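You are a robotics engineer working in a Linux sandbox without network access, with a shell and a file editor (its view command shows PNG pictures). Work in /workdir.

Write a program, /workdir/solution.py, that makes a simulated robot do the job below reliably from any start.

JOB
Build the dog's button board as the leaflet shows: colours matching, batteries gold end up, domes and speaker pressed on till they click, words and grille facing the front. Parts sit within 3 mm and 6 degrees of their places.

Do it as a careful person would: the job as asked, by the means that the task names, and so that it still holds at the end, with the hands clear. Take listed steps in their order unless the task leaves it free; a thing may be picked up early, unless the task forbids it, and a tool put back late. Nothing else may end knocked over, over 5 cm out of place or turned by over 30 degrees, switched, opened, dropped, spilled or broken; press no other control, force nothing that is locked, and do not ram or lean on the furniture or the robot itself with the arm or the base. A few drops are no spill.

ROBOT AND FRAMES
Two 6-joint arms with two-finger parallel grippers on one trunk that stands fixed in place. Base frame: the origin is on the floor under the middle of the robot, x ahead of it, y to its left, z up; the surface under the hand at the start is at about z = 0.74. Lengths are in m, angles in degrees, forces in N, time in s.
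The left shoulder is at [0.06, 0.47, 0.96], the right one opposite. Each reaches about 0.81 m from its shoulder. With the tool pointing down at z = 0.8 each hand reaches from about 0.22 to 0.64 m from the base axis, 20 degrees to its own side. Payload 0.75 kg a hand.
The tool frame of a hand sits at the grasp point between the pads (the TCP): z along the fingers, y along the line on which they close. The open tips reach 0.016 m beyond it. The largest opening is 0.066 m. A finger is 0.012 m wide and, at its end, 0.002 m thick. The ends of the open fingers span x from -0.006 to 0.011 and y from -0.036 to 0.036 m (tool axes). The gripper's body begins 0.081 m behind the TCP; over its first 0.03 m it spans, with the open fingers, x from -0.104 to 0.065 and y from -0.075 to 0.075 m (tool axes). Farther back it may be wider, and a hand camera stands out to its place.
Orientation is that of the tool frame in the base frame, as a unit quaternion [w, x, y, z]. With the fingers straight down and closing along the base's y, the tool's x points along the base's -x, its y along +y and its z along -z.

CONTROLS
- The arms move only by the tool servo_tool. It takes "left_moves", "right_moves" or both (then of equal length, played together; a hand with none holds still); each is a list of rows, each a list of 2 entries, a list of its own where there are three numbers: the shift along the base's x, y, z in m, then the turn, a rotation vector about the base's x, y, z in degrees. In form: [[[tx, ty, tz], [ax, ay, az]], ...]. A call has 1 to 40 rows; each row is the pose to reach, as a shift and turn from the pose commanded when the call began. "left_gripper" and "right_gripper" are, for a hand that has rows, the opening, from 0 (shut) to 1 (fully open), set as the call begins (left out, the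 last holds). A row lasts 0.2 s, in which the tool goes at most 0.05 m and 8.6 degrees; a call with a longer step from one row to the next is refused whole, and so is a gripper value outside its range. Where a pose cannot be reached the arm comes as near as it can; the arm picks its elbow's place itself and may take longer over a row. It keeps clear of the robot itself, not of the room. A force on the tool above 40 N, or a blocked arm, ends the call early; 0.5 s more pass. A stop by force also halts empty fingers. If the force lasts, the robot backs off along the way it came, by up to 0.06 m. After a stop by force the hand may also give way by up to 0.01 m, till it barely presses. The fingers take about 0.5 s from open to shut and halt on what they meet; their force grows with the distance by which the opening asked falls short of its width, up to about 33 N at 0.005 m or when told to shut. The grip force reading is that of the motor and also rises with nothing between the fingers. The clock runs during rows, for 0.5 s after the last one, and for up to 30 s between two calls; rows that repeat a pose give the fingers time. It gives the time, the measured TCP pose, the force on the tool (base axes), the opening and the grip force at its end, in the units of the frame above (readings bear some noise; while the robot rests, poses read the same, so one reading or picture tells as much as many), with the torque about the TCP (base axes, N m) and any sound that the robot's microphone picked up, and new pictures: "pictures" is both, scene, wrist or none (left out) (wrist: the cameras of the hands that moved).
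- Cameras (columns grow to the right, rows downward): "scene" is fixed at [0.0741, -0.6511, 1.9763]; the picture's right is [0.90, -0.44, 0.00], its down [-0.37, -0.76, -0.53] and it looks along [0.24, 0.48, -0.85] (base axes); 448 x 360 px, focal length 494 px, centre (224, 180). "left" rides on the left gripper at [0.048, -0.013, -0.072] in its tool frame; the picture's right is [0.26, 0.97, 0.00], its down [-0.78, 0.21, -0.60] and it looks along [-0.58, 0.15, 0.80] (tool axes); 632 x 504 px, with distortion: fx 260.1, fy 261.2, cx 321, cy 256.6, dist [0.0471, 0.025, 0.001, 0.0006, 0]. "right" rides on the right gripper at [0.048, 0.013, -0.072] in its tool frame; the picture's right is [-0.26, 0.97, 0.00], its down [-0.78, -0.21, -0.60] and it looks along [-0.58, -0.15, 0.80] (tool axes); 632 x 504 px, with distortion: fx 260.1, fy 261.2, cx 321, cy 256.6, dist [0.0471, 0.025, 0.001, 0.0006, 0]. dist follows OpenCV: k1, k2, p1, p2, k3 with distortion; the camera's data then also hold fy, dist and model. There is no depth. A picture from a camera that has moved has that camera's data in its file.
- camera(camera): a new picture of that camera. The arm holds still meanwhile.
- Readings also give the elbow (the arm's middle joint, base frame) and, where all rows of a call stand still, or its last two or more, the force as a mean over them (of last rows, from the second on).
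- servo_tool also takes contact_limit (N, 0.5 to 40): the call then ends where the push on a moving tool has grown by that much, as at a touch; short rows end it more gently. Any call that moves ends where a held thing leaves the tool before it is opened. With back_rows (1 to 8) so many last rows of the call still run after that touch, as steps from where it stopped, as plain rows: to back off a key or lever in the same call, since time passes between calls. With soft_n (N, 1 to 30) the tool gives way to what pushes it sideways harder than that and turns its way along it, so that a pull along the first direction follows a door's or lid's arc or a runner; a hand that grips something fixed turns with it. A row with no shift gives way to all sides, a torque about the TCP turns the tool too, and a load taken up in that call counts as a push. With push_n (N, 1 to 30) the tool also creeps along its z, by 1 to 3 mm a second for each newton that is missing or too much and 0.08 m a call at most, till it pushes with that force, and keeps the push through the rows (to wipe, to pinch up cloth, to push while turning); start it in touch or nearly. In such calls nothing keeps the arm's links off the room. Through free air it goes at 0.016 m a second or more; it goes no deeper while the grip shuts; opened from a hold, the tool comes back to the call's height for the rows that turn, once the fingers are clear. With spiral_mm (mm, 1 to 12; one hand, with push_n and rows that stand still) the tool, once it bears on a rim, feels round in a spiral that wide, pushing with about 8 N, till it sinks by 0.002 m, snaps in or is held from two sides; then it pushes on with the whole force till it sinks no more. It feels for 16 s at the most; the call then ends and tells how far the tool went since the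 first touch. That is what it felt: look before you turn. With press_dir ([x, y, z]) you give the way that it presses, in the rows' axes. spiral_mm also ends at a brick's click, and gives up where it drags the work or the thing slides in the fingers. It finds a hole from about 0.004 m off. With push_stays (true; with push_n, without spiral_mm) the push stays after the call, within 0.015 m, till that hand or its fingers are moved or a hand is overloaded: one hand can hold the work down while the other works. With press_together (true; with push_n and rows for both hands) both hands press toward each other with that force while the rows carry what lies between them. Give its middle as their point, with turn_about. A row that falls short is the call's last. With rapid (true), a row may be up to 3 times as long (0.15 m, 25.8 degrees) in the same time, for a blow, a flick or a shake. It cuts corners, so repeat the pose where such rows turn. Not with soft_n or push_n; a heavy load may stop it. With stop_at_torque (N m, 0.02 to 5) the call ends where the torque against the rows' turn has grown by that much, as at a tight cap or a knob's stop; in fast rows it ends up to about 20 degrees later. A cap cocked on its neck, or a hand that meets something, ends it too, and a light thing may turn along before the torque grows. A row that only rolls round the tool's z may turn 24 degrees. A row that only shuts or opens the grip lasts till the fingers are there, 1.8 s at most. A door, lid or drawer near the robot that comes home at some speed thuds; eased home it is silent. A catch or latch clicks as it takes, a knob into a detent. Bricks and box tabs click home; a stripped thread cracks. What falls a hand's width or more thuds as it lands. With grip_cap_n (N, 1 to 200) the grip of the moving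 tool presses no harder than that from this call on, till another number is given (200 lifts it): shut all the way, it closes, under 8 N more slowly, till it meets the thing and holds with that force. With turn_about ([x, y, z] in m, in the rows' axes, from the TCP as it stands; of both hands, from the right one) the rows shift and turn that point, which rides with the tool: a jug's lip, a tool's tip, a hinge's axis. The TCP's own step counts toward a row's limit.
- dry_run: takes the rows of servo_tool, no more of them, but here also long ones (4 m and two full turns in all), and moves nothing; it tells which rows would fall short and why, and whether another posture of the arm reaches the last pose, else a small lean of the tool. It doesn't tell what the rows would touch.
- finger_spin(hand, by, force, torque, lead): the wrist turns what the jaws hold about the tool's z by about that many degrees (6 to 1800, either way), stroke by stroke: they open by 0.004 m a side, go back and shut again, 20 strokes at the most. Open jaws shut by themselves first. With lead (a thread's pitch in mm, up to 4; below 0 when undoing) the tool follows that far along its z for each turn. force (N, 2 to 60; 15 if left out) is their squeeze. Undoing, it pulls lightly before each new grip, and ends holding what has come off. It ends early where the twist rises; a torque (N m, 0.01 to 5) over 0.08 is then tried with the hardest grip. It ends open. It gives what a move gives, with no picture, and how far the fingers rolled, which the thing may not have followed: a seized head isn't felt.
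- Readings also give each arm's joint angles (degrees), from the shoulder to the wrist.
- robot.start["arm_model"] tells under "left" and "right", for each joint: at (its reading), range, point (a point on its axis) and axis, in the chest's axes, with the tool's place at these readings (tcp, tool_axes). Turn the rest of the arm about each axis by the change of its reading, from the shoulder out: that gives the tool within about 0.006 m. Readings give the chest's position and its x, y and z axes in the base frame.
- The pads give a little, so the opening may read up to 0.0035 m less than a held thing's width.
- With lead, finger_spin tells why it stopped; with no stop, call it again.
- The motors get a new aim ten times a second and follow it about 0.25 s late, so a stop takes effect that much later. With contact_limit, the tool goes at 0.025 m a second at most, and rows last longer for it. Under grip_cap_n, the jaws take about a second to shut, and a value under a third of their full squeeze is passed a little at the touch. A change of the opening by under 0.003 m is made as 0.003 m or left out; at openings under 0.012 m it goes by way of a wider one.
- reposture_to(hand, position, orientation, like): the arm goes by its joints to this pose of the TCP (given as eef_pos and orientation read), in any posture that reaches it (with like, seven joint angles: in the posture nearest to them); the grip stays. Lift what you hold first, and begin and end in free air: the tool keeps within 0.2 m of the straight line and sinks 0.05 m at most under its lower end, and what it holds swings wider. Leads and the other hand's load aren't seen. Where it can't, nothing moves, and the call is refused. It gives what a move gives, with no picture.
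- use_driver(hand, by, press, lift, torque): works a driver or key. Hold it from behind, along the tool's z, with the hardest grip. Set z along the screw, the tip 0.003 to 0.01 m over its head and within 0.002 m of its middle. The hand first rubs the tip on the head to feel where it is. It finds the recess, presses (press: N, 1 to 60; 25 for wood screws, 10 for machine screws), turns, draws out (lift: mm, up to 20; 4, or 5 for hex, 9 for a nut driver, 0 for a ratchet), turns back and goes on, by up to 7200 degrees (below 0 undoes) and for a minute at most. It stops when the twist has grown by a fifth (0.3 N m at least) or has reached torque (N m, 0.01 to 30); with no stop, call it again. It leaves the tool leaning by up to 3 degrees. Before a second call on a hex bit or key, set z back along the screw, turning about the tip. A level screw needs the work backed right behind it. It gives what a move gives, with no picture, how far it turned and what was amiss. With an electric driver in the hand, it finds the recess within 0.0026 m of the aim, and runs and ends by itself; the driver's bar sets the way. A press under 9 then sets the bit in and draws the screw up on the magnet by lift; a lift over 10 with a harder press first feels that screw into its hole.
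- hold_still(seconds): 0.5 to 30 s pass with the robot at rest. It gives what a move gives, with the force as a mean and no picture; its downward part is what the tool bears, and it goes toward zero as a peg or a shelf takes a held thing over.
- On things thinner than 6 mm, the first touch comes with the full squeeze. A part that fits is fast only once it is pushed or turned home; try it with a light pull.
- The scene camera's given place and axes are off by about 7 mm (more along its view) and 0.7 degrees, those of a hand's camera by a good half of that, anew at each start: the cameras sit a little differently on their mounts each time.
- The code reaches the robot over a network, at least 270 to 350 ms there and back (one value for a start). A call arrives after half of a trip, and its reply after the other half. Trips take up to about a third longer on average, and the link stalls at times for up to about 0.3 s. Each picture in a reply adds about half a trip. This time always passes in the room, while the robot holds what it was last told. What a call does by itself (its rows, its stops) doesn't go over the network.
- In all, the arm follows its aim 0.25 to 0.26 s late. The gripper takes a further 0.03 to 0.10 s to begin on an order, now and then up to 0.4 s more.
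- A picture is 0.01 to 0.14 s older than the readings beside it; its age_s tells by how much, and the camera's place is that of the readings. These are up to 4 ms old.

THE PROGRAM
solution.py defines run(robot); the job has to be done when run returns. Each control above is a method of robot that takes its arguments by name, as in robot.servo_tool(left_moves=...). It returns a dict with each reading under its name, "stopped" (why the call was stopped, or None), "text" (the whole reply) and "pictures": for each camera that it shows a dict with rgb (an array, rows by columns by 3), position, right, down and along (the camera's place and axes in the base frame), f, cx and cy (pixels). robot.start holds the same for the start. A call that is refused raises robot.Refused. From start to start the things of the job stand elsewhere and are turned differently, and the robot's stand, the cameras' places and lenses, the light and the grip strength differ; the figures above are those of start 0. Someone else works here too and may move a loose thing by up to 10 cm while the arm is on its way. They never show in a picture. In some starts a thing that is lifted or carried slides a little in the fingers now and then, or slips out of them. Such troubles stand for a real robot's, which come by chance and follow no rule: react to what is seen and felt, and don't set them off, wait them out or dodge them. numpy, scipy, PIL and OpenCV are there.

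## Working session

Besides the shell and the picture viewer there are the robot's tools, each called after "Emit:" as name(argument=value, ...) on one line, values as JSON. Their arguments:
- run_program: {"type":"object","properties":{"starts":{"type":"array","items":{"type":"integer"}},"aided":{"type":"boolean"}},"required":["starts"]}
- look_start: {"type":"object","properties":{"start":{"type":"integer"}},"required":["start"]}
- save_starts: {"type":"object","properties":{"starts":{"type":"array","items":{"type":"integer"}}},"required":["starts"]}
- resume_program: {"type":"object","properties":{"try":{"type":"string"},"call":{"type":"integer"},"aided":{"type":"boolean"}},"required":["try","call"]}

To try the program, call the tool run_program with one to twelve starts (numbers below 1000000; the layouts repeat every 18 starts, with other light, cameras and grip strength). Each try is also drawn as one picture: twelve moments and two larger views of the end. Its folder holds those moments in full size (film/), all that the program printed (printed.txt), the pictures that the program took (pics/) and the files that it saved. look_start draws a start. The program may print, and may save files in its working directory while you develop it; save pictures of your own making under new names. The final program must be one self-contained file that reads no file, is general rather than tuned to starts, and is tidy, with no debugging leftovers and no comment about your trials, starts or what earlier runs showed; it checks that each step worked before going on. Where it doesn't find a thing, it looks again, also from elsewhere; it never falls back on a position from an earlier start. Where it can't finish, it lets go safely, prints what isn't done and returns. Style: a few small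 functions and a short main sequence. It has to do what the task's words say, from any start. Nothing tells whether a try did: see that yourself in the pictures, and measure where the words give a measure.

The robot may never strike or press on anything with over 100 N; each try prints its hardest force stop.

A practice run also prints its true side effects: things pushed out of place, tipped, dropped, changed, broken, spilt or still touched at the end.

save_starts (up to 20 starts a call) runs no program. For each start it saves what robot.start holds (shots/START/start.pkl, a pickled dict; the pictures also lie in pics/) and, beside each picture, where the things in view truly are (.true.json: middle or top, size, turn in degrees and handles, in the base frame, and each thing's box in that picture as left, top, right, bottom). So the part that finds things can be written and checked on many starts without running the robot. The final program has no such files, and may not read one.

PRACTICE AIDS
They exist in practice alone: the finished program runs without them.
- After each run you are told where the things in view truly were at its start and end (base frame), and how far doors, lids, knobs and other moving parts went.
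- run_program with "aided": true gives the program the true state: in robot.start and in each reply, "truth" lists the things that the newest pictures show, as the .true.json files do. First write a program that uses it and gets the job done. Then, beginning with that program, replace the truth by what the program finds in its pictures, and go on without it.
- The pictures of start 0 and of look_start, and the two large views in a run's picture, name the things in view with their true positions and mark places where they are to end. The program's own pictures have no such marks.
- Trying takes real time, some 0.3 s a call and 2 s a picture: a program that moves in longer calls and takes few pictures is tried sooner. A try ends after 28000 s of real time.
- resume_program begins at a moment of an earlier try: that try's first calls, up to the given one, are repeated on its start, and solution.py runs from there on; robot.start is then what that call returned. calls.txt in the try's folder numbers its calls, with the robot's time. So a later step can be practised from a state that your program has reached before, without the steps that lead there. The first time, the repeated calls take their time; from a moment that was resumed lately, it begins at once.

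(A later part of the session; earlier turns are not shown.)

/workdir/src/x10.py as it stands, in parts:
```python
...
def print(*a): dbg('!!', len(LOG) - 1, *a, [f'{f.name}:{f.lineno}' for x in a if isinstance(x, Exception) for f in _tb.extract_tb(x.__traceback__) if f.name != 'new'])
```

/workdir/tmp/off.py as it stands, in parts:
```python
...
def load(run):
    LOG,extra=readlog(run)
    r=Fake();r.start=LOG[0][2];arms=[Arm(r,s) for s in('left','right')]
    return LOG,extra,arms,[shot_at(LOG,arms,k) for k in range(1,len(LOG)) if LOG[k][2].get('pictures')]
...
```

View /workdir/runs/040_start111/film.png

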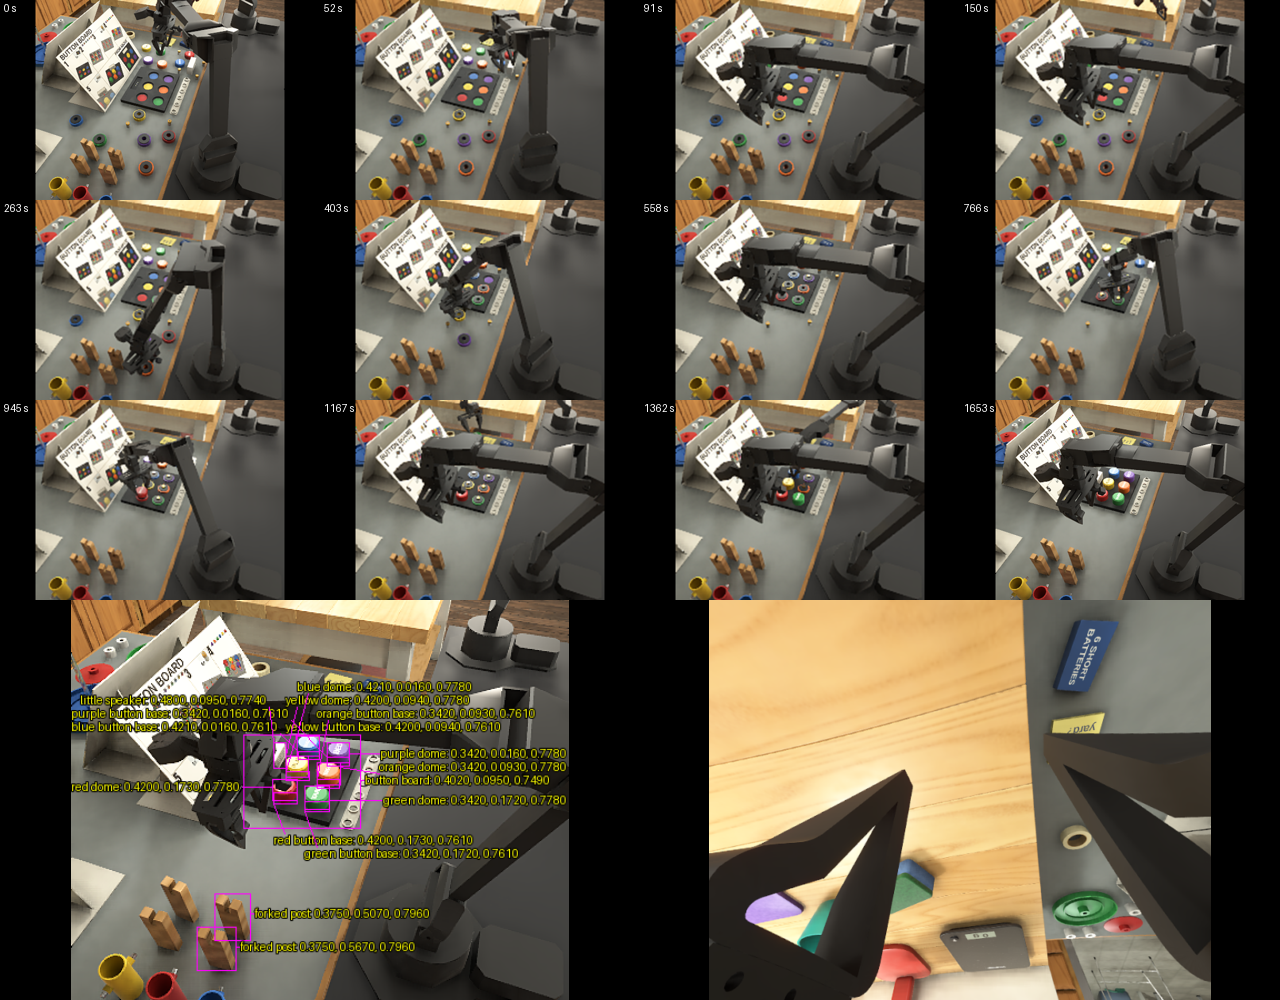

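View /workdir/tmp/a.png

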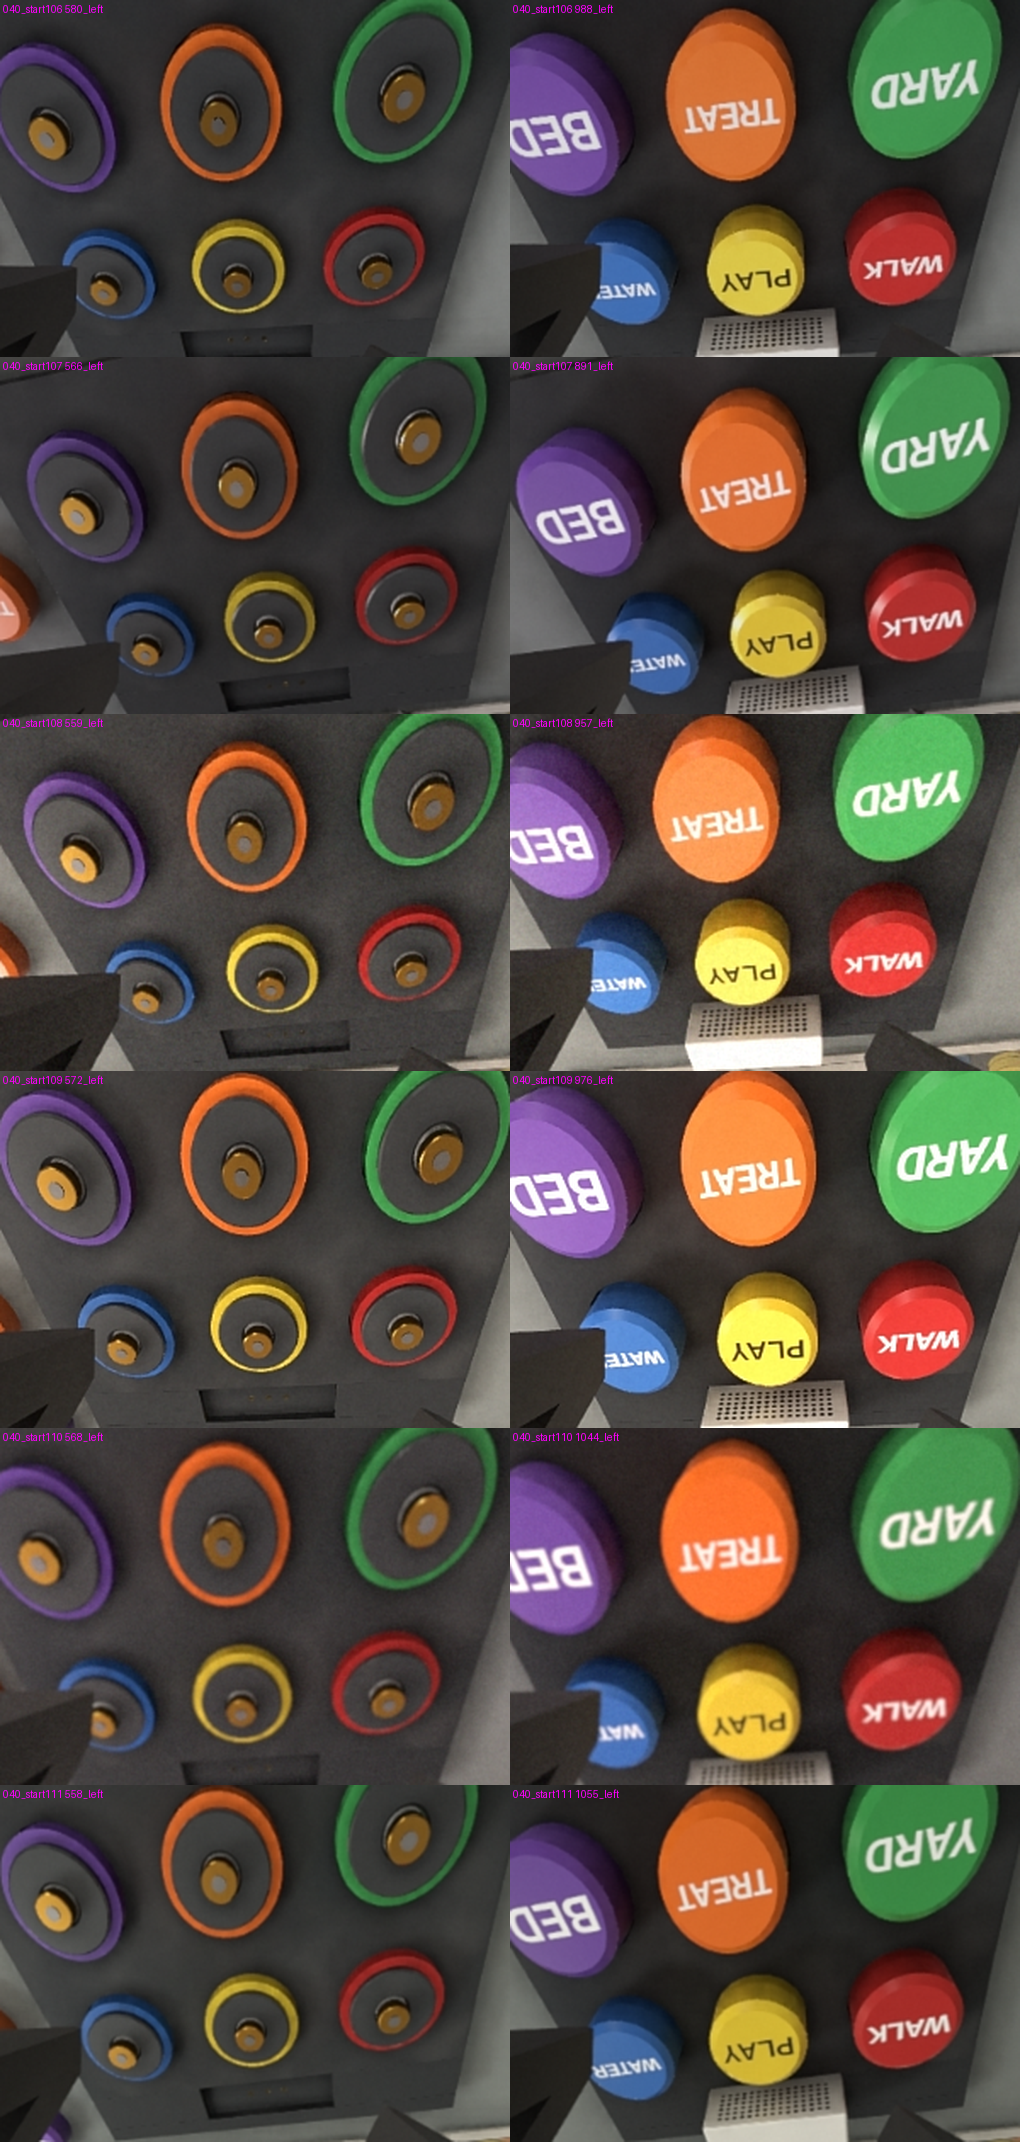

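```bash
cd /workdir && cp solution.py tmp/solution_12of12.py && cp -r src tmp/src_ctx11 && python3 - <<'EOF'
import glob, json, numpy as np
files = sorted(glob.glob('runs/040_start111/pics/*_*.json'), key=lambda f: int(f.split('/')[-1].split('_')[0]))
for f in files:
    k=int(f.split('/')[-1].split('_')[0])
    if 555<k<800:
        c=json.load(open(f)); print(f.split('/')[-1], (1000*np.array(c['position'])).round(), np.round(c['along'],2))
EOF
sed -n 555,730p runs/040_start111/calls.txt | awk '{printf "%s:%s%s ", $1, $2, substr($4,1,1)}'; echo; cat src/f_plan.py
```

```text
556_left.json [ 284.  130. 1005.] [ 0.7  -0.17 -0.7 ]
558_left.json [ 284.  130. 1005.] [ 0.7  -0.17 -0.7 ]
561_right.json [264.  49. 992.] [ 0.78  0.27 -0.57]
564_left.json [362. 143. 926.] [ 0.63 -0.44 -0.64]
567_left.json [344.  81. 923.] [ 0.51  0.19 -0.84]
569_left.json [413.  92. 941.] [ 0.37 -0.24 -0.9 ]
571_left.json [414. 182. 916.] [ 0.08 -0.62 -0.78]
574_right.json [ 265. -183.  878.] [ 0.46 -0.31 -0.83]
585_right.json [ 260. -188.  862.] [ 0.46 -0.31 -0.83]
587_right.json [266. -72. 867.] [ 0.51  0.21 -0.83]
604_right.json [263. -78. 874.] [ 0.51  0.2  -0.84]
607_left.json [300. -95. 895.] [ 0.16  0.37 -0.92]
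618_left.json [296. -90. 874.] [ 0.16  0.37 -0.91]
620_left.json [394. 177. 910.] [ 0.39 -0.1  -0.91]
638_left.json [388. 181. 913.] [ 0.4  -0.09 -0.91]
640_left.json [ 284.  131. 1005.] [ 0.7  -0.17 -0.7 ]
643_right.json [ 432. -179.  880.] [ 0.48 -0.11 -0.87]
654_right.json [ 423. -185.  861.] [ 0.48 -0.11 -0.87]
656_right.json [ 510. -350.  871.] [ 0.44  0.12 -0.89]
673_right.json [ 501. -353.  877.] [ 0.43  0.12 -0.89]
681_right.json [263.  48. 990.] [ 0.78  0.27 -0.57]
688_right.json [263.  49. 989.] [ 0.78  0.27 -0.57]
697_right.json [264.  49. 988.] [ 0.78  0.27 -0.57]
705_right.json [264.  49. 989.] [ 0.78  0.27 -0.56]
713_right.json [265.  49. 990.] [ 0.78  0.27 -0.56]
721_right.json [262.  49. 991.] [ 0.78  0.27 -0.57]
729_right.json [263.  50. 991.] [ 0.78  0.27 -0.56]
737_right.json [264.  50. 990.] [ 0.78  0.27 -0.56]
745_right.json [264.  50. 988.] [ 0.78  0.27 -0.56]
753_right.json [264.  49. 992.] [ 0.78  0.27 -0.57]
755_right.json [ 511. -350.  881.] [ 0.44  0.13 -0.89]
766_right.json [ 503. -352.  863.] [ 0.43  0.13 -0.89]
768_right.json [ 290. -235.  872.] [ 0.09  0.44 -0.9 ]
784_right.json [ 285. -243.  881.] [ 0.1   0.44 -0.89]
786_right.json [ 389. -220.  823.] [-0.96  0.08 -0.28]
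797_right.json [ 382. -225.  808.] [-0.96  0.08 -0.28]
799_right.json [292. 104. 851.] [ 0.45  0.86 -0.24]
555:923.2s 556:924.2r 557:925.3r 558:926.4r 559:927.4r 560:928.4r 561:929.5r 562:930.5r 563:932.1s 564:933.7s 565:935.3s 566:939.0s 567:940.6s 568:942.0r 569:943.0r 570:944.0r 571:945.1r 572:946.1r 573:947.2r 574:948.4r 575:949.4r 576:950.4r 577:951.9s 578:953.3s 579:954.4r 580:955.4r 581:956.9s 582:958.8s 583:960.0s 584:961.6s 585:963.9s 586:965.5s 587:969.7s 588:973.2s 589:974.8s 590:976.1s 591:977.1r 592:978.1r 593:979.2r 594:980.2r 595:981.2r 596:982.3r 597:983.4r 598:985.0s 599:986.5s 600:988.2s 601:991.0s 602:992.7s 603:993.9r 604:995.0r 605:996.0r 606:997.0r 607:998.3r 608:999.4r 609:1000.4r 610:1001.4r 611:1002.5r 612:1003.6r 613:1004.6r 614:1005.6r 615:1007.1s 616:1008.9s 617:1010.2s 618:1011.8s 619:1016.2s 620:1017.2r 621:1018.2r 622:1019.3r 623:1020.7s 624:1022.6s 625:1026.4s 626:1028.1s 627:1032.5s 628:1033.6r 629:1034.6r 630:1036.1s 631:1037.9s 632:1041.9s 633:1043.6s 634:1048.6s 635:1049.7r 636:1050.8r 637:1051.8r 638:1053.3s 639:1055.1s 640:1059.4s 641:1061.0s 642:1065.4s 643:1066.4r 644:1067.5r 645:1068.5r 646:1069.9s 647:1071.7s 648:1075.4s 649:1077.0s 650:1081.6s 651:1082.7r 652:1083.7r 653:1084.8r 654:1086.2s 655:1088.1s 656:1092.0s 657:1093.6s 658:1098.0s 659:1099.2r 660:1100.3r 661:1101.8s 662:1103.7s 663:1108.0s 664:1109.7s 665:1114.7s 666:1115.8r 667:1116.8r 668:1117.9r 669:1119.3s 670:1121.3s 671:1125.6s 672:1127.2s 673:1131.7s 674:1132.8r 675:1133.8r 676:1134.8r 677:1136.2s 678:1138.0s 679:1141.7s 680:1143.3s 681:1147.5s 682:1148.6r 683:1149.7r 684:1150.7r 685:1152.2s 686:1154.0s 687:1157.7s 688:1159.3s 689:1164.5s 690:1165.6r 691:1166.6r 692:1168.0s 693:1169.8s 694:1174.1s 695:1175.7s 696:1180.5s 697:1182.1s 698:1183.3s 699:1184.4r 700:1185.5r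 701:1186.6r 702:1187.7r 703:1188.7r 704:1189.8r 705:1190.8r 706:1192.5s 707:1193.9s 708:1195.5s 709:1199.8s 710:1201.4s 711:1202.6r 712:1203.7r 713:1204.7r 714:1205.8r 715:1206.8r 716:1207.9r 717:1208.9r 718:1209.9r 719:1211.0r 720:1212.0r 721:1213.0r 722:1214.1r 723:1215.5s 724:1217.4s 725:1218.7s 726:1220.3s 727:1224.5s 728:1226.2s 729:1227.4s 730:1228.5r 
# ---------------------------------------------------------------- room to move

MARGINS = (0, 2, 5, 9, 14)
TRAY = np.ones((round(30 / CELL), round(242 / CELL)))
PALM = np.vstack([block((-35, 20), (-75, 75), (-73, -97), 15), block((38, 65), (-26, 26), (-70, -95), 14),
                  block((-104, -60), (-22, 22), (-88, -135), 15), block((-38, 38), (-38, 38), (-100, -230), 26)])


def hand(opening):
    return np.vstack([*fingers(opening), PALM])


def raise_to(heights, points):
    """Enter a convex body into a height map."""
    hull = cv2.convexHull(np.round((points[:, 1::-1] - GRID[0, 0, ::-1]) / CELL).astype(np.int32))
    inside = cv2.fillConvexPoly(np.zeros(heights.shape, np.uint8), hull, 1) > 0
    heights[inside] = np.maximum(heights[inside], points[:, 2].max())


def fixtures(leaflet):
    """Heights of the table, the robot's stand and the leaflet that leans behind the board."""
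    local = (GRID - leaflet[:2, 3]) @ leaflet[:2, :2]
    heights = TABLE + np.clip(1.6 * (local[..., 0] + 5), 0, 330) * (abs(local[..., 1]) < 212)
    heights[GRID[..., 0] < 178] = 836
    heights[np.hypot(GRID[..., 0] - 60, abs(GRID[..., 1]) - 470) < 110] = 1000
    return heights


def find_leaflet(shots, board):
    """The pose of the leaflet's foot in the board's frame, from its white edge."""
    xs, ys = np.arange(104, 220), np.arange(-300, 301, 4)
    points = apply(board, np.array(list(product(xs, ys, [0]))))
    light = average(shots, [tint(shot.rgb, "white") for shot in shots], points).reshape(len(xs), -1)
    rise = np.maximum(np.nan_to_num(1 - light[:-4] / light[4:]), 0)
    lines = list(product(range(len(rise)), np.arange(-8, 8, 0.25)))
    rows = np.clip([np.round(row - np.radians(yaw) * ys) for row, yaw in lines], 0, len(rise) - 1)
    cover = cv2.blur(rise[np.int32(rows), range(len(ys))], (105, 1), borderType=cv2.BORDER_CONSTANT)
    line, middle = np.unravel_index(cover.argmax(), cover.shape)
    if cover.max() < 0.15:
        raise Trouble("the leaflet was not found")
    return shift(xs[2 + lines[line][0]]) @ turn(Z, lines[line][1]) @ shift(y=ys[middle])


def tray_cells(shown):
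    """All the cells that the battery tray may cover, given those in which it shows."""
    cover = cv2.boxFilter(np.float32(shown), -1, TRAY.shape[::-1], borderType=cv2.BORDER_CONSTANT)
    return cv2.dilate(np.uint8(cover > 0.98 * cover.max()), TRAY) > 0


def find_clutter(shots, board, leaflet, things):
    """Where the table is bare, and the heights of what stands on it besides the parts."""
    greys, colours = [], []
    for shot in shots:
        light, coloured = shot.rgb.max(-1), np.ptp(shot.rgb, axis=-1) > 0.27 * shot.rgb.max(-1)
        odd, coloured = np.uint8(coloured | (light < 0.6) | (light > WHITE)), np.uint8(coloured)
        for thing, mask in product(things, (odd, coloured)):
            shot.blank(mask, 1.15 * (thing.solid - thing.middle) + thing.middle)
        shot.blank(coloured, apply(board, BOARD))
        greys.append(1 - odd)
        colours.append(coloured)
    cells, heights = level_cells(TABLE), fixtures(leaflet)
    raise_to(heights, apply(board, BOARD))
    grey = average(shots, greys, cells)
    bare = cv2.medianBlur(np.uint8(grey > 0.4), 5) > 0
    from_board = GRID - board[:2, 3]
    rows = (bare * (abs(from_board[..., Y]) < 300)).sum(1) * CELL
    edge = GRID[(rows < 120) & (from_board[:, 0, X] < -150), 0, X].max(initial=0)       # the table's front
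    table = (GRID[..., X] > edge + 16) & (heights == TABLE)
    bare &= ~tray_cells(~bare & table & (from_board[..., X] < -100) & (abs(from_board[..., Y]) < 250))
    solid = ~bare & table
    clutter = TABLE + solid * np.where(np.isnan(grey), 120, 7)
    for height in range(12, 130, 12):
        solid[solid] = average(shots, colours, cells[solid] + [0, 0, height]) > 0.7
        body = cv2.morphologyEx(np.uint8(solid), cv2.MORPH_OPEN, None)
        clutter = np.maximum(clutter, cv2.dilate(body, None, iterations=height // 30) * (TABLE + height + 12))
    patches = cv2.connectedComponents(np.uint8(bare & (GRID[..., X] > edge + 4) & (heights == TABLE)), None, 4)[1]
    beside = patches[(norm(from_board, axis=-1) < 250) & (patches > 0)]
    return np.isin(patches, beside), clutter


class Terrain:
    """A height map that tells how much room the hand has."""

    def __init__(self, heights):
        self.heights = heights
        sizes = [1 + 2 * round(margin / CELL) for margin in MARGINS]
        self.levels = [cv2.dilate(np.float32(heights), cv2.getStructuringElement(cv2.MORPH_ELLIPSE, (s, s))).ravel()
                       for s in sizes]

    def room(self, poses, points, headroom=np.inf):
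        """The widest margin that points of the tool keep at each pose; -1 where they touch."""
        world = apply(poses.astype(np.float32), points.astype(np.float32))
        i, j = (np.clip(((world[..., k] - GRID[0, 0, k]) / CELL + 0.5).astype(int), 0, GRID.shape[k] - 1)
                for k in (X, Y))
        cells, room = i * GRID.shape[1] + j, np.full(poses.shape[:-2], -1.0)
        for margin, level in zip(MARGINS, self.levels):
            room[(world[..., 2] > level[cells] + np.minimum(margin, headroom)).all(-1)] = margin
        return room


def route(arm, terrain, end, points):
    """The lowest clear way to a pose: up, across above any part that may have been moved, and down."""
    start = arm.tool()
    halfway = arm.path(start, end, 10)
    halfway = halfway[len(halfway) // 2]
    for margin in (14, 5):
        for height, back in sorted(product((0, 15, 30, 50, 75, 105, 140, 190), (0, 70, 150)), key=sum):
            level = min(start[2, 3], end[2, 3]) + height
            stops = [arm.raised(pose, max(level - pose[2, 3], 0), b)
                     for pose, b in ((start, 0), (halfway, back), (end, 0))]
            way = np.concatenate([arm.path(*stops[:2], 12), arm.path(*stops[1:], 12)])
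            smooth = abs(np.diff(arm.joints(way), axis=0)).max() < 30
            above = apply(way, points)[..., Z].min() > TABLE + 36 + margin
            if smooth and above and terrain.room(way, points).min() >= margin:
                return stops + [end]
    raise Trouble("there is no clear way to a place")


def lookout(arm, terrain, target, distance, azimuth, tilt, ray):
    """A clear pose, near the one asked for, whose camera has the target at `ray` degrees from the fingers."""
    options = np.array(list(product((1, 1.2, 1.45), range(-60, 61, 15), range(-10, 41, 5), (0, 15, 28))))
    scale, more_swing, more_tilt, more_ray = options.T
    sight = turn(Y, -np.minimum(ray + more_ray, 40))[:, :3, 2] * (distance * scale)[:, None]
    poses = (shift(*target) @ downward(azimuth + more_swing, tilt + more_tilt)
             @ shift(*(np.array([-48, 0, 72]) - sight).T))
    cost = 60 * (scale - 1) + abs(more_swing) / 2 + abs(more_tilt) + more_ray / 2
    reachable = ~np.isnan(arm.joints(poses, SPARE)[:, 0])
    poses, cost = poses[reachable], cost[reachable]
    clear = terrain.room(poses, hand(OPEN)) >= 14
    if not clear.any():
        raise Trouble("there is no place to look from")
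    return poses[clear][cost[clear].argmin()]
```

```bash
cd /workdir && python3 - <<'EOF'
from PIL import Image, ImageDraw
import glob
d='runs/040_start111/'
fs=[d+'pics/000_scene.png', glob.glob(d+'film/09_*')[0], d+'pics/000_right.png']+[d+f'pics/{k}_right.png' for k in (643,656,673,755,768,786)]
W=Image.new('RGB',(632*3,504*3))
for i,f in enumerate(fs):
    im=Image.open(f).convert('RGB').resize((632,504)); ImageDraw.Draw(im).text((4,4),f.split('/')[-1],fill='magenta'); W.paste(im,(632*(i%3),504*(i//3)))
W.save('tmp/a.png')
EOF
cat src/g_moves.py
```

```text
# ---------------------------------------------------------------- choosing grips

PAD = shift(-2.5, 0, -13)       # the tool, from the middle of the fingertips
GRIP_HEIGHTS = {"base": 12.5, "battery": 17.0, "dome": 10.0}
ENTRY = {"base": 7.0, "battery": 17.0, "dome": 5.0, "speaker": 7.0}     # how far a part goes in
LEANS = np.array([8, 8, 11, 11])        # the speaker goes in leaning, more so where its slot is far off
WAYS = {"base": [UPRIGHT], "dome": [UPRIGHT], "battery": [UPRIGHT, LYING],
        "speaker": [UPRIGHT, ON_END, inv(ON_END)]}


@dataclass
class Move:
    arm: Arm
    grip: np.ndarray        # the tool's pose in the part's frame
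    width: float
    target: np.ndarray      # the part's pose where it is let go
    final: bool
    cost: float

    @property
    def tool(self):
        return self.target @ self.grip


def grips(kind):
    """Poses of the tool in a part's frame, and the part's width between the fingers."""
    if kind != "speaker":
        ways = [(tilt, 0) for tilt in (range(-150, 151, 5) if kind == "battery" else range(-45, 56, 5))]
        ways += product((45, 50, 55), (7, 13) * (kind != "battery"))    # short of the middle, for far parts
        azimuth, tilt, short = np.array([(azimuth, *way) for azimuth in range(0, 360, 10) for way in ways]).T
        higher = abs(tilt) / 18 * (kind == "base")      # so that a tilted fingertip clears the board
        poses = turn(Z, azimuth) @ shift(-short, 0, GRIP_HEIGHTS[kind] + higher) @ downward(0, tilt) @ PAD
        return poses, np.full(len(poses), np.ptp(SOLIDS[kind][:, 0]))
    offset, azimuth, tilt = np.array(list(product((-30, -15, 0, 15, 30), (90, -90), range(-180, 180, 10)))).T
    across_faces = shift(0, offset, 27) @ downward(azimuth, tilt) @ PAD
    across_height = shift(0, offset, 23) @ turn(Y, 90) @ downward(azimuth, tilt) @ PAD
    return np.concatenate([across_faces, across_height]), np.repeat([28.0, 46.0], len(offset))


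def jaws(width):
    """How far to open for a part of this width."""
    return min(width + 14, OPEN)


def effort(arm, terrain, tools, width):
    """How awkward each pose of the tool is for an arm; inf where it is out of reach or touches."""
    q, costs = arm.joints(tools, SPARE), np.full(len(tools), np.inf)
    reachable = np.flatnonzero(~np.isnan(q[:, 0]))
    above = arm.joints(arm.raised(tools[reachable], HOVER + 10), SPARE / 2)
    reachable = reachable[abs(above - q[reachable]).max(1) < 30]
    for k in np.array_split(reachable, 1 + len(reachable) // 2000):
        palm = terrain.room(tools[k], PALM)
        k, palm = k[palm >= 5], palm[palm >= 5]
        tips = terrain.room(tools[k], np.vstack(fingers(jaws(width))), headroom=0.5)
        stretch = np.maximum(48 - q[k, 2], 0) / 10 + np.maximum(q[k, 1] - 65.5, 0)
        lean = 3 * (1 + tools[k, 2, 2])
        cramp = np.where(tips >= 2, 8 / (palm + 3) + 6 / (tips + 3), np.inf)
        doubt = sum(3 * (norm((tools[k] - tool) * [50, 50, 50, 1], axis=(1, 2)) < 25) for tool in arm.failed)
        costs[k] = stretch + lean + cramp + doubt + abs(q[k, 5]) / 300
    return costs


def efforts(arms, terrain, kind, places, poses, widths):
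    """The effort for each place of a part, each arm and each grip."""
    costs = np.full((len(places), len(arms), len(poses)), np.inf, np.float32)
    roll = 0.42 if kind == "speaker" else 0.32
    for first, width in product(range(0, len(places), 72), set(widths)):
        upwards = np.einsum("pi,gij->pgj", places[first:first + 72, 2, :3], poses[:, :3, :3])
        p, g = np.nonzero((upwards[..., Z] < -0.45) & (abs(upwards[..., Y]) < roll) & (widths == width))
        tools = places[first + p] @ poses[g]
        keys = (tools.reshape(-1, 16) @ np.sqrt(np.arange(2, 18))).round(6)
        _, distinct, same = np.unique(keys, return_index=True, return_inverse=True)
        for a, arm in enumerate(arms):
            costs[first + p, a, g] = effort(arm, terrain, tools[distinct], width)[same]
    pads = (poses @ inv(PAD))[:, :3, 3]
    costs += norm(pads[:, :2], axis=1) / (100 if kind == "speaker" else 4) + (pads[:, Z].max() - pads[:, Z]) / 20
    return costs


def free_spots(bare, heights, size, arms):
    """Places with room for a part: many between the arms, and a few nearer to each."""
    room = CELL * cv2.distanceTransform(np.uint8(bare & (heights <= TABLE)), cv2.DIST_L2, 5)
    reach = np.array([norm(GRID - arm.shoulder[:2], axis=-1) for arm in arms])
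    spots = []
    for distance in [reach.max(0)] * 14 + [abs(reach[0] - 480), abs(reach[1] - 480)] * 3:
        merit = np.where(room > size + 4, 2 * np.minimum(room, size + 14) - distance, -np.inf)
        if merit.max() > -np.inf:
            spots.append(GRID.reshape(-1, 2)[merit.argmax()])
            room[norm(GRID - spots[-1], axis=-1) < 22] = 0
    return spots


def rests(bench, thing, terrain):
    """Poses in which a part could be set down on the table to be gripped anew."""
    size, step = (48, 20) if thing.kind == "speaker" else (RADIUS[thing.kind] + 2, 10)
    ways = WAYS[thing.kind][:1 if thing.upright else None]
    spots = free_spots(bench.bare, terrain.heights, size, bench.arms)
    return np.array([resting(thing.kind, way, *spot, yaw)
                     for way, spot, yaw in product(ways, spots, range(0, 360, step))])


def first_grips(bench, thing, terrain, holding):
    """A part's grips, their widths, and the effort for each arm to take it by them now."""
    poses, widths = grips(thing.kind)
    if holding:
        costs = np.full((len(bench.arms), len(poses) + 1), np.inf, np.float32)
        costs[bench.arms.index(holding.arm), -1] = 0
        return np.r_[poses, [holding.grip]], np.r_[widths, holding.width], costs
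    return poses, widths, efforts(bench.arms, terrain, thing.kind, thing.pose[None], poses, widths)[0]


def corner_first(seat):
    """Poses of the speaker with one front corner lowest, and a little inside the slot's corner."""
    side = np.resize([1, -1], len(LEANS))
    return seat @ shift(-12, 43 * side) @ turn(Y, -LEANS) @ turn(X, -3 * side) @ shift(14, -45 * side)


def plan(bench, thing, holding=None):
    """The next move on a part's cheapest way to a seat, by way of the table if need be."""
    terrain, seats, leans = bench.terrain(thing), bench.board.seats(thing), np.zeros(1)
    if thing.kind == "speaker":
        seats, leans = corner_first(seats), LEANS - LEANS[0]
    poses, widths, taking = first_grips(bench, thing, terrain, holding)
    direct = efforts(bench.arms, terrain, thing.kind, shift(z=ENTRY[thing.kind] / 2) @ seats, poses, widths)
    direct += leans[:, None, None] / 3
    places, total = seats, taking + direct + (np.inf if thing.kind == "speaker" and not thing.known else 0)
    if total.min() > 8 and len(stops := rests(bench, thing, terrain)):
        staging, onward = efforts(bench.arms, terrain, thing.kind, stops, poses, widths), direct.min(0)
        middles = apply(stops, SOLIDS[thing.kind].mean(0, keepdims=True))[:, None]
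        detour = 3 + sum(3 * (norm((middles - used)[..., :2], axis=-1) < 15) for used in bench.stops)
        for _ in range(3):
            via = staging + np.float32(detour) + (staging + onward).min((1, 2), keepdims=True)
            onward = np.minimum(onward, via.min(0))
        places, total = np.concatenate([seats, stops]), np.concatenate([np.float32(total), taking + via])
    p, a, g = np.unravel_index(total.argmin(), total.shape)
    return Move(bench.arms[a], poses[g], widths[g], places[p], p < len(seats), total[p, a, g])
```

View /workdir/tmp/a.png

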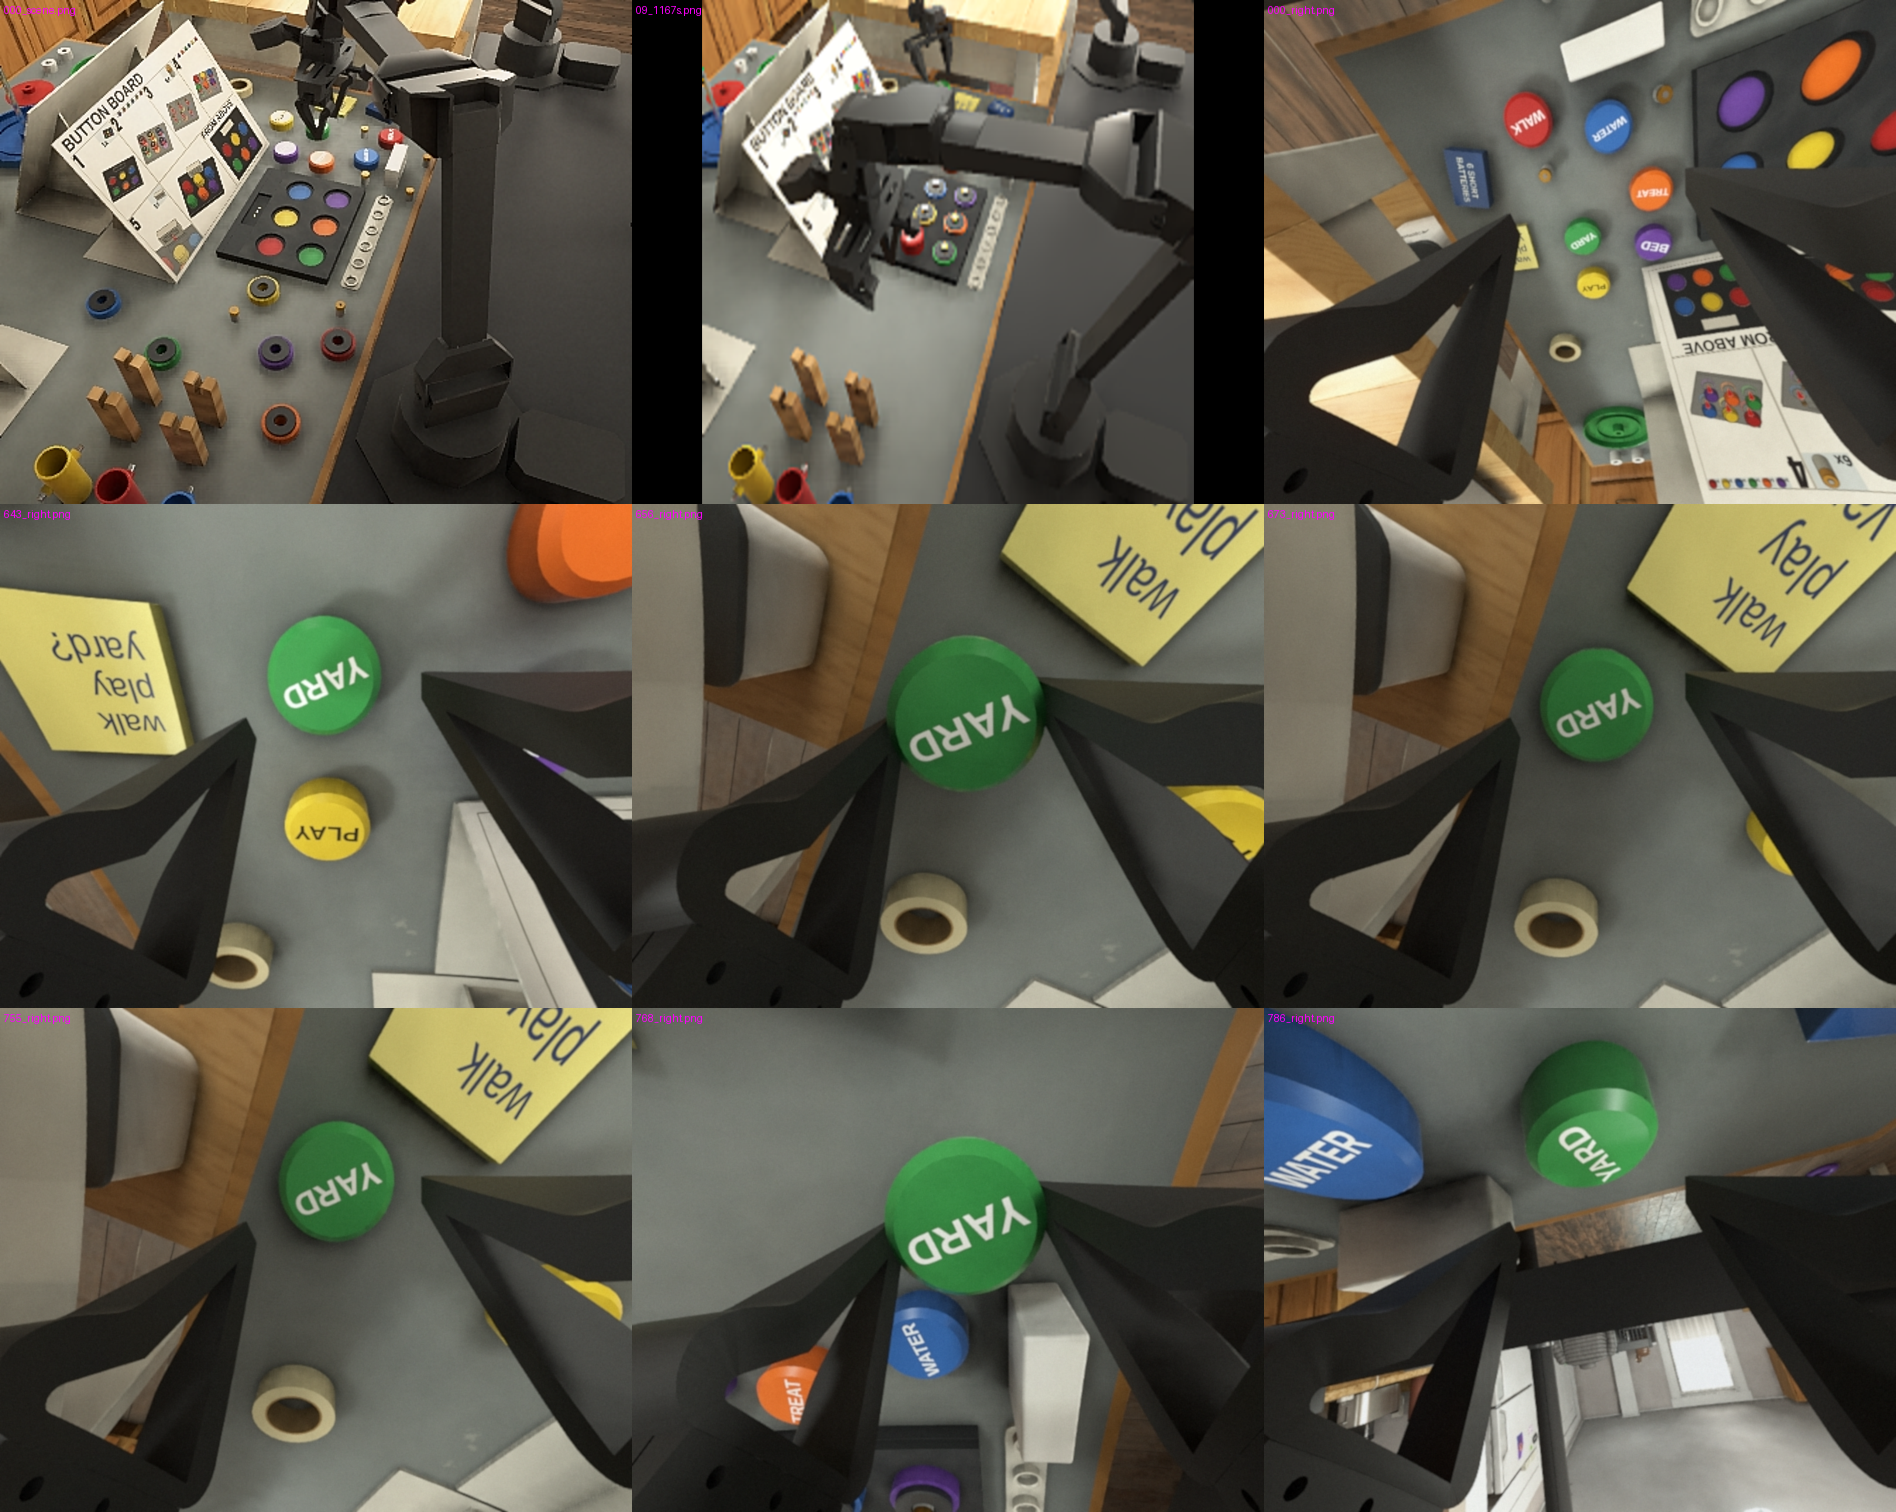

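```bash
cd /workdir && cat src/a_geom.py src/c_vision.py; sed -n 1,40p src/d_board.py; cat tmp/ov.py | head -80
```

```text
"""Build the dog's button board: six bases, six batteries, six domes, then the speaker.

Lengths are in mm, angles in degrees, and poses are 4x4 matrices in the robot's base frame.
"""
from collections import Counter
from contextlib import suppress
from copy import copy
from dataclasses import dataclass, replace
from itertools import chain, combinations, product, repeat

import cv2
import numpy as np
from numpy.linalg import inv, norm
from scipy.optimize import least_squares
from scipy.spatial.transform import Rotation


class Trouble(Exception):
    """A step could not be done."""


class Lost(Trouble):
    """A part is not where it should be."""


# ---------------------------------------------------------------- geometry

X, Y, Z = range(3)


def shift(x=0.0, y=0.0, z=0.0):
    offset = np.stack(np.broadcast_arrays(x, y, z), -1)
    pose = np.tile(np.eye(4), offset.shape[:-1] + (1, 1))
    pose[..., :3, 3] = offset
    return pose


def turn(axis, degrees):
    angle = np.radians(degrees)
    i, j = (axis + 1) % 3, (axis + 2) % 3
    pose = np.tile(np.eye(4), np.shape(angle) + (1, 1))
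    pose[..., i, i] = pose[..., j, j] = np.cos(angle)
    pose[..., j, i], pose[..., i, j] = np.sin(angle), -np.sin(angle)
    return pose


def nudge(v):
    """The pose made of a shift v[:3] and a rotation vector v[3:]."""
    pose = np.eye(4)
    pose[:3, :3], pose[:3, 3] = cv2.Rodrigues(np.radians(v[3:]))[0], v[:3]
    return pose


def gap(start, end):
    """Shift and rotation vector, in base axes, that take one pose to another."""
    rotation = Rotation.from_matrix(end[:3, :3] @ start[:3, :3].T)
    return np.r_[end[:3, 3] - start[:3, 3], rotation.as_rotvec(degrees=True)]


def moved(pose, v):
    """The pose shifted by v[:3] and turned about its own origin by v[3:], in base axes."""
    return shift(*pose[:3, 3]) @ nudge(v) @ shift(*-pose[:3, 3]) @ pose


def apply(pose, points):
    return points @ np.swapaxes(pose[..., :3, :3], -1, -2) + pose[..., None, :3, 3]


def bearing(v):
    return np.degrees(np.arctan2(v[..., 1], v[..., 0]))


def wrap(degrees):
    return (degrees + 180) % 360 - 180


def downward(azimuth, tilt, roll=0.0):
    """Fingers down, their tips leaning by tilt towards the azimuth."""
    return turn(Z, azimuth) @ turn(Y, -tilt) @ turn(X, roll) @ turn(Y, 180)


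def rings(*radius_height):
    a = np.linspace(0, 2 * np.pi, 48, endpoint=False)
    return np.vstack([np.c_[r * np.cos(a), r * np.sin(a), np.full(48, z)] for r, z in radius_height])


def block(xs, ys, zs, step):
    axes = [np.linspace(a, b, 1 + int(np.ceil(abs(b - a) / step))) for a, b in (xs, ys, zs)]
    return np.array(list(product(*axes)))


def solve(misses, spread):
    """The correction, expected within spread, that best explains misses of about 1 and outliers."""
    spread = np.asarray(spread, float)
    free = np.diag(spread)[:, spread > 0]

    def cost(u):
        miss = misses(free @ u)
        return np.r_[np.sign(miss) * np.sqrt(np.log1p(miss ** 2)), u]

    return free @ least_squares(cost, np.zeros(free.shape[1]), method="lm", ftol=1e-4).x


# ---------------------------------------------------------------- pictures

HUES = {"red": (357, 13), "orange": (23, 12), "yellow": (59, 21), "green": (135, 35),
        "blue": (214, 19), "purple": (269, 30), "gold": (37, 14)}       # middle, half width
COLOURS = list(HUES)[:6]
VIVID, PALE = 0.3, 0.12     # the least saturation of a colour, and of one that glare washes out
WHITE = 1.35        # lighter than the table
NEAR = 110.0        # closer than this, a part's rounded edges are wider than a pixel
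CELL = 2.0
GRID = np.stack(np.meshgrid(np.arange(100, 940, CELL), np.arange(-660, 760, CELL), indexing="ij"), -1)


def fingers(opening):
    """Points of the two fingers in the tool frame."""
    sections = [(16, -3, 8, 3), (8, -6, 11, 5), (0, -9, 13, 8), (-10, -13, 16, 13),
                (-20, -18, 19, 18), (-32, -24, 22, 24), (-45, -30, 25, 28), (-60, -30, 25, 42)]
    finger = np.vstack([block((back, front), (opening / 2, opening / 2 + thick), (z, z), 14)
                        for z, back, front, thick in sections])
    return finger, finger * [1, -1, 1]


def tint(rgb, colour):
    """How strongly pixels show a colour."""
    if colour == "white":
        return rgb.min(-1)
    hue, saturation, value = np.moveaxis(cv2.cvtColor(rgb, cv2.COLOR_RGB2HSV), -1, 0)
    middle, width = HUES[colour]
    return saturation * value * np.clip((width + 2 - abs(wrap(hue - middle))) / 4, 0, 1)


class Shot:
    """A picture from a hand camera, scaled so that the grey of the room reads 1."""

    def __init__(self, arm):
        if stopped := arm.rest(4, pictures="wrist"):
            raise Trouble(stopped)
        picture = arm.reply["pictures"][arm.side]
        read = shift(*1000 * np.array(picture["position"]))
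        read[:3, :3] = np.array([picture["right"], picture["down"], picture["along"]]).T
        self.arm, self.q, self.mount = arm, arm.q, inv(arm.forward(arm.q)) @ read
        self.focal = np.array([picture["f"], picture["fy"]])
        self.centre = np.array([picture["cx"], picture["cy"]])
        self.distortion = np.array(picture["dist"], float)
        self.rgb = picture["rgb"].astype(np.float32)
        self.opening = arm.opening
        self.locate()
        pixels = self.rgb[::3, ::3] + 1
        self.rgb /= np.median(pixels / pixels[..., 1:2], axis=(0, 1))      # the colour cast, roughly
        pixels = self.rgb[self.clear > 0][::7]
        self.rgb /= np.median(pixels[np.ptp(pixels, axis=1) < 0.2 * pixels.max(1)], axis=0)

    def locate(self):
        """Set the camera's pose, and mark the pixels that are clear of the fingers."""
        self.pose, self.patches = self.placed(self.arm.errors), {}
        self.clear = np.zeros(self.rgb.shape[:2], np.uint8)
        self.clear[4:-4, 4:-4] = 1
        for finger in fingers(self.opening + 2):
            self.blank(self.clear, apply(self.arm.tool(self.q), finger))

    def placed(self, errors):
        """The camera's true pose, given the arm's errors."""
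        return self.arm.tool(self.q, errors) @ moved(self.mount, errors[6:12])

    def project(self, points, pose=None):
        pose = self.pose if pose is None else pose
        local = (points - pose[:3, 3]) @ pose[:3, :3]
        xy = local[..., :2] / np.maximum(local[..., 2:], 1.0)
        k1, k2, p1, p2, _ = self.distortion
        r2 = np.minimum((xy ** 2).sum(-1, keepdims=True), 4.0)
        near = np.clip(xy, -2, 2)
        return self.centre + self.focal * (
            xy * (1 + k1 * r2 + k2 * r2 ** 2) + 2 * near * (near @ [[p2], [p1]]) + r2 * [p2, p1])

    def rays(self, pixels):
        matrix = np.diag([*self.focal, 1.0])
        matrix[:2, 2] = self.centre
        xy = cv2.undistortPoints(np.reshape(pixels, (-1, 1, 2)).astype(float), matrix, self.distortion)
        return np.c_[xy[:, 0], np.ones(len(xy))] @ self.pose[:3, :3].T

    def ground(self, pixels, z):
        """Where the pixels' rays meet the level z."""
        rays, eye = self.rays(pixels), self.pose[:3, 3]
        return eye + rays * (z - eye[2]) / np.minimum(rays[:, 2:], -1e-3)

    def sample(self, pixels, image=None):
        pixels = pixels.astype(np.float32)
        return cv2.remap(self.rgb if image is None else image, pixels[..., 0], pixels[..., 1],
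                         cv2.INTER_LINEAR)

    def blank(self, mask, points):
        """Clear the silhouette of a convex body in a mask."""
        ahead = points[(points - self.pose[:3, 3]) @ self.pose[:3, 2] > 5]
        if len(ahead):
            cv2.fillConvexPoly(mask, cv2.convexHull(self.project(ahead).astype(np.int32)), 0)

    def without(self, points):
        """The same picture with a convex body left out."""
        shot = copy(self)
        shot.clear = self.clear.copy()
        self.blank(shot.clear, points)
        return shot

    def sees(self, points):
        return self.sample(self.project(points)[None], self.clear)[0] > 0

    def blobs(self, colour, z, strength=VIVID):
        """Middle, width and length, on the level z, of each patch of a colour or hole in it."""
        if (colour, strength) not in self.patches:
            mask = self.clear * (tint(self.rgb, colour) > strength * self.rgb.max(-1) + 0.06)
            self.patches[colour, strength] = cv2.findContours(mask, cv2.RETR_LIST, cv2.CHAIN_APPROX_SIMPLE)[0]
        for contour in self.patches[colour, strength]:
            if cv2.contourArea(contour) > 20:
                middle, size, _ = cv2.minAreaRect(self.ground(contour, z)[:, :2].astype(np.float32))
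                yield np.array([*middle, z]), min(size), max(size)

    def outline(self, points):
        """Points spaced round the silhouette of a convex body, and their outward normals."""
        pixels = self.project(points)
        hull = cv2.convexHull(pixels.astype(np.float32), returnPoints=False)[:, 0]
        hull = np.r_[hull, hull[0]]
        length = np.r_[0, np.cumsum(norm(np.diff(pixels[hull], axis=0), axis=1))]
        along = np.linspace(0, length[-1], 56, endpoint=False)
        here, ahead = (np.column_stack([np.interp(along + d, length, c) for c in points[hull].T])
                       for d in (0.1, 0.6))
        tangents = self.project(ahead) - self.project(here)
        return here, tangents[:, ::-1] * [1, -1] / (norm(tangents, axis=1, keepdims=True) + 1e-9)

    def edges(self, points, normals, colour, reach):
        """Look along the normals for where a colour ends, in longer steps at points close by.

        Returns the points, their normals in steps per pixel, the edges' pixels, and which were found.
        """
        steps = np.arange(-reach - 2, reach + 2.1, 0.5)
        zoom = np.maximum(NEAR / norm(points - self.pose[:3, 3], axis=1, keepdims=True), 1)
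        pixels, normals = self.project(points), normals * zoom
        lines = pixels[:, None] + steps[:, None] * normals[:, None]
        sideways = normals[:, None, ::-1] * [1, -1]

        def strip(middle):
            return tint(sum(self.sample(lines + (middle + k) * sideways) for k in (-1, 0, 1)) / 3, colour)

        level = np.max([strip(k) for k in (-4, -2, 0, 2, 4)], 0) if colour == "white" else strip(0)
        drop = level[:, 2:-6] - level[:, 6:-2]
        ends = level[:, 8:] < 0.5 * level[:, :-8]
        if colour == "white":       # its faces may be lighter or darker than what is next to them
            drop, ends = abs(drop), np.maximum(level[:, 8:], level[:, :-8]) > 0.7
        best = np.clip((drop * ends).argmax(1), 1, drop.shape[1] - 2)
        before, peak, after = (drop[np.arange(len(best)), best + k] for k in (-1, 0, 1))
        offset = steps[4 + best] + 0.25 * (after - before) / np.maximum(2 * peak - before - after, 1e-6)
        found = (peak > 0.05) & (peak >= before) & (peak >= after) & ends[np.arange(len(best)), best]
        return points, normals / zoom ** 2, pixels + offset[:, None] * normals, found


def level_cells(z):
    return np.dstack([GRID, np.full(GRID.shape[:2], z)])


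def average(shots, images, points):
    """For each point, the mean of the images at its pixels; NaN where no picture shows it."""
    count = points.size // 3
    rows, total = np.resize(points, (count // 1000 + 1, 1000, 3)), np.zeros((count, 2))
    for shot, image in zip(shots, images):
        image = np.dstack([image * shot.clear, shot.clear]).astype(np.float32)
        total += shot.sample(shot.project(rows), image).reshape(-1, 2)[:count]
    return (total[:, 0] / np.where(total[:, 1] > 0.5, total[:, 1], np.nan)).reshape(points.shape[:-1])


# ---------------------------------------------------------------- the board

TABLE, BOARD_TOP, SOCKET_FLOOR = 740.0, 758.0, 751.0
SOCKETS = np.array([[x, y, SOCKET_FLOOR - TABLE] for x in (18.0, -60.0) for y in (78.0, 0.0, -78.0)])
DISC = rings((22.1, 0))
BOARD = block((-105, 105), (-125, 125), (0, BOARD_TOP - TABLE), 125)
LEAFLET = apply(turn(Y, 32), block((0, 0), (-200, 200), (0, 290), 20))


def discs(shot):
    """Colour and middle of each patch that is sized like a socket's disc and has a dark rim."""
    found = []
    for colour in COLOURS:
        for middle, narrow, wide in shot.blobs(colour, SOCKET_FLOOR):
            rim = shot.sample(shot.project(middle + rings((33, 7)))[None])[0]
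            if 32 < narrow and wide < 54 and np.mean(rim.max(1) < 0.75) > 0.8:
                found.append((colour, middle))
    return found


def spot_board(shot):
    """The board's pose and its sockets' colours, if the picture shows all six."""
    found = discs(shot)
    middles = np.array([middle for _, middle in found])
    for right, left in product(middles, repeat=2):
        yaw = wrap(bearing(left - right) - 90)
        if abs(norm(left - right) - 156) > 20 or abs(yaw) > 45:
            continue
        board = shift(*(left + right) / 2) @ turn(Z, yaw) @ shift(*-SOCKETS[1])
        distance = norm(apply(board, SOCKETS)[:, None] - middles, axis=2)
        colours = [found[k][0] for k in distance.argmin(1)]
        if distance.min(1).max() < 16 and len(set(colours)) == 6:
            return board, dict(zip(colours, SOCKETS))
    return None


def disc_pixel(shot, colour, middle):
    """The exact pixel of a disc's middle, or None if too little of its edge shows."""
    for reach in (5, 2):
        points, normals, pixels, found = shot.edges(*shot.outline(middle + DISC), colour, reach)
# ov.py run k[:thing-filter] ... : overlay of the state's things on pictures (refit thing nearest to image centre)
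exec(open('tmp/off.py').read())
def overlay(s,things,f=1):
    im=cv2.resize(show(s),None,fx=f,fy=f,interpolation=cv2.INTER_CUBIC)
    for t in things:
        for p,n,c in t.traces(s,t.pose):
            if len(p):
                px,fo=s.edges(p,n,c,3)[2:];v=s.sees(p)
                dots(im,s.project(p)[v],(0,255,0),f);dots(im,px[v&fo],(255,0,255),f)
    cv2.putText(im,str(s.k),(3,16),0,.6,(0,255,255),2)
    return im
```

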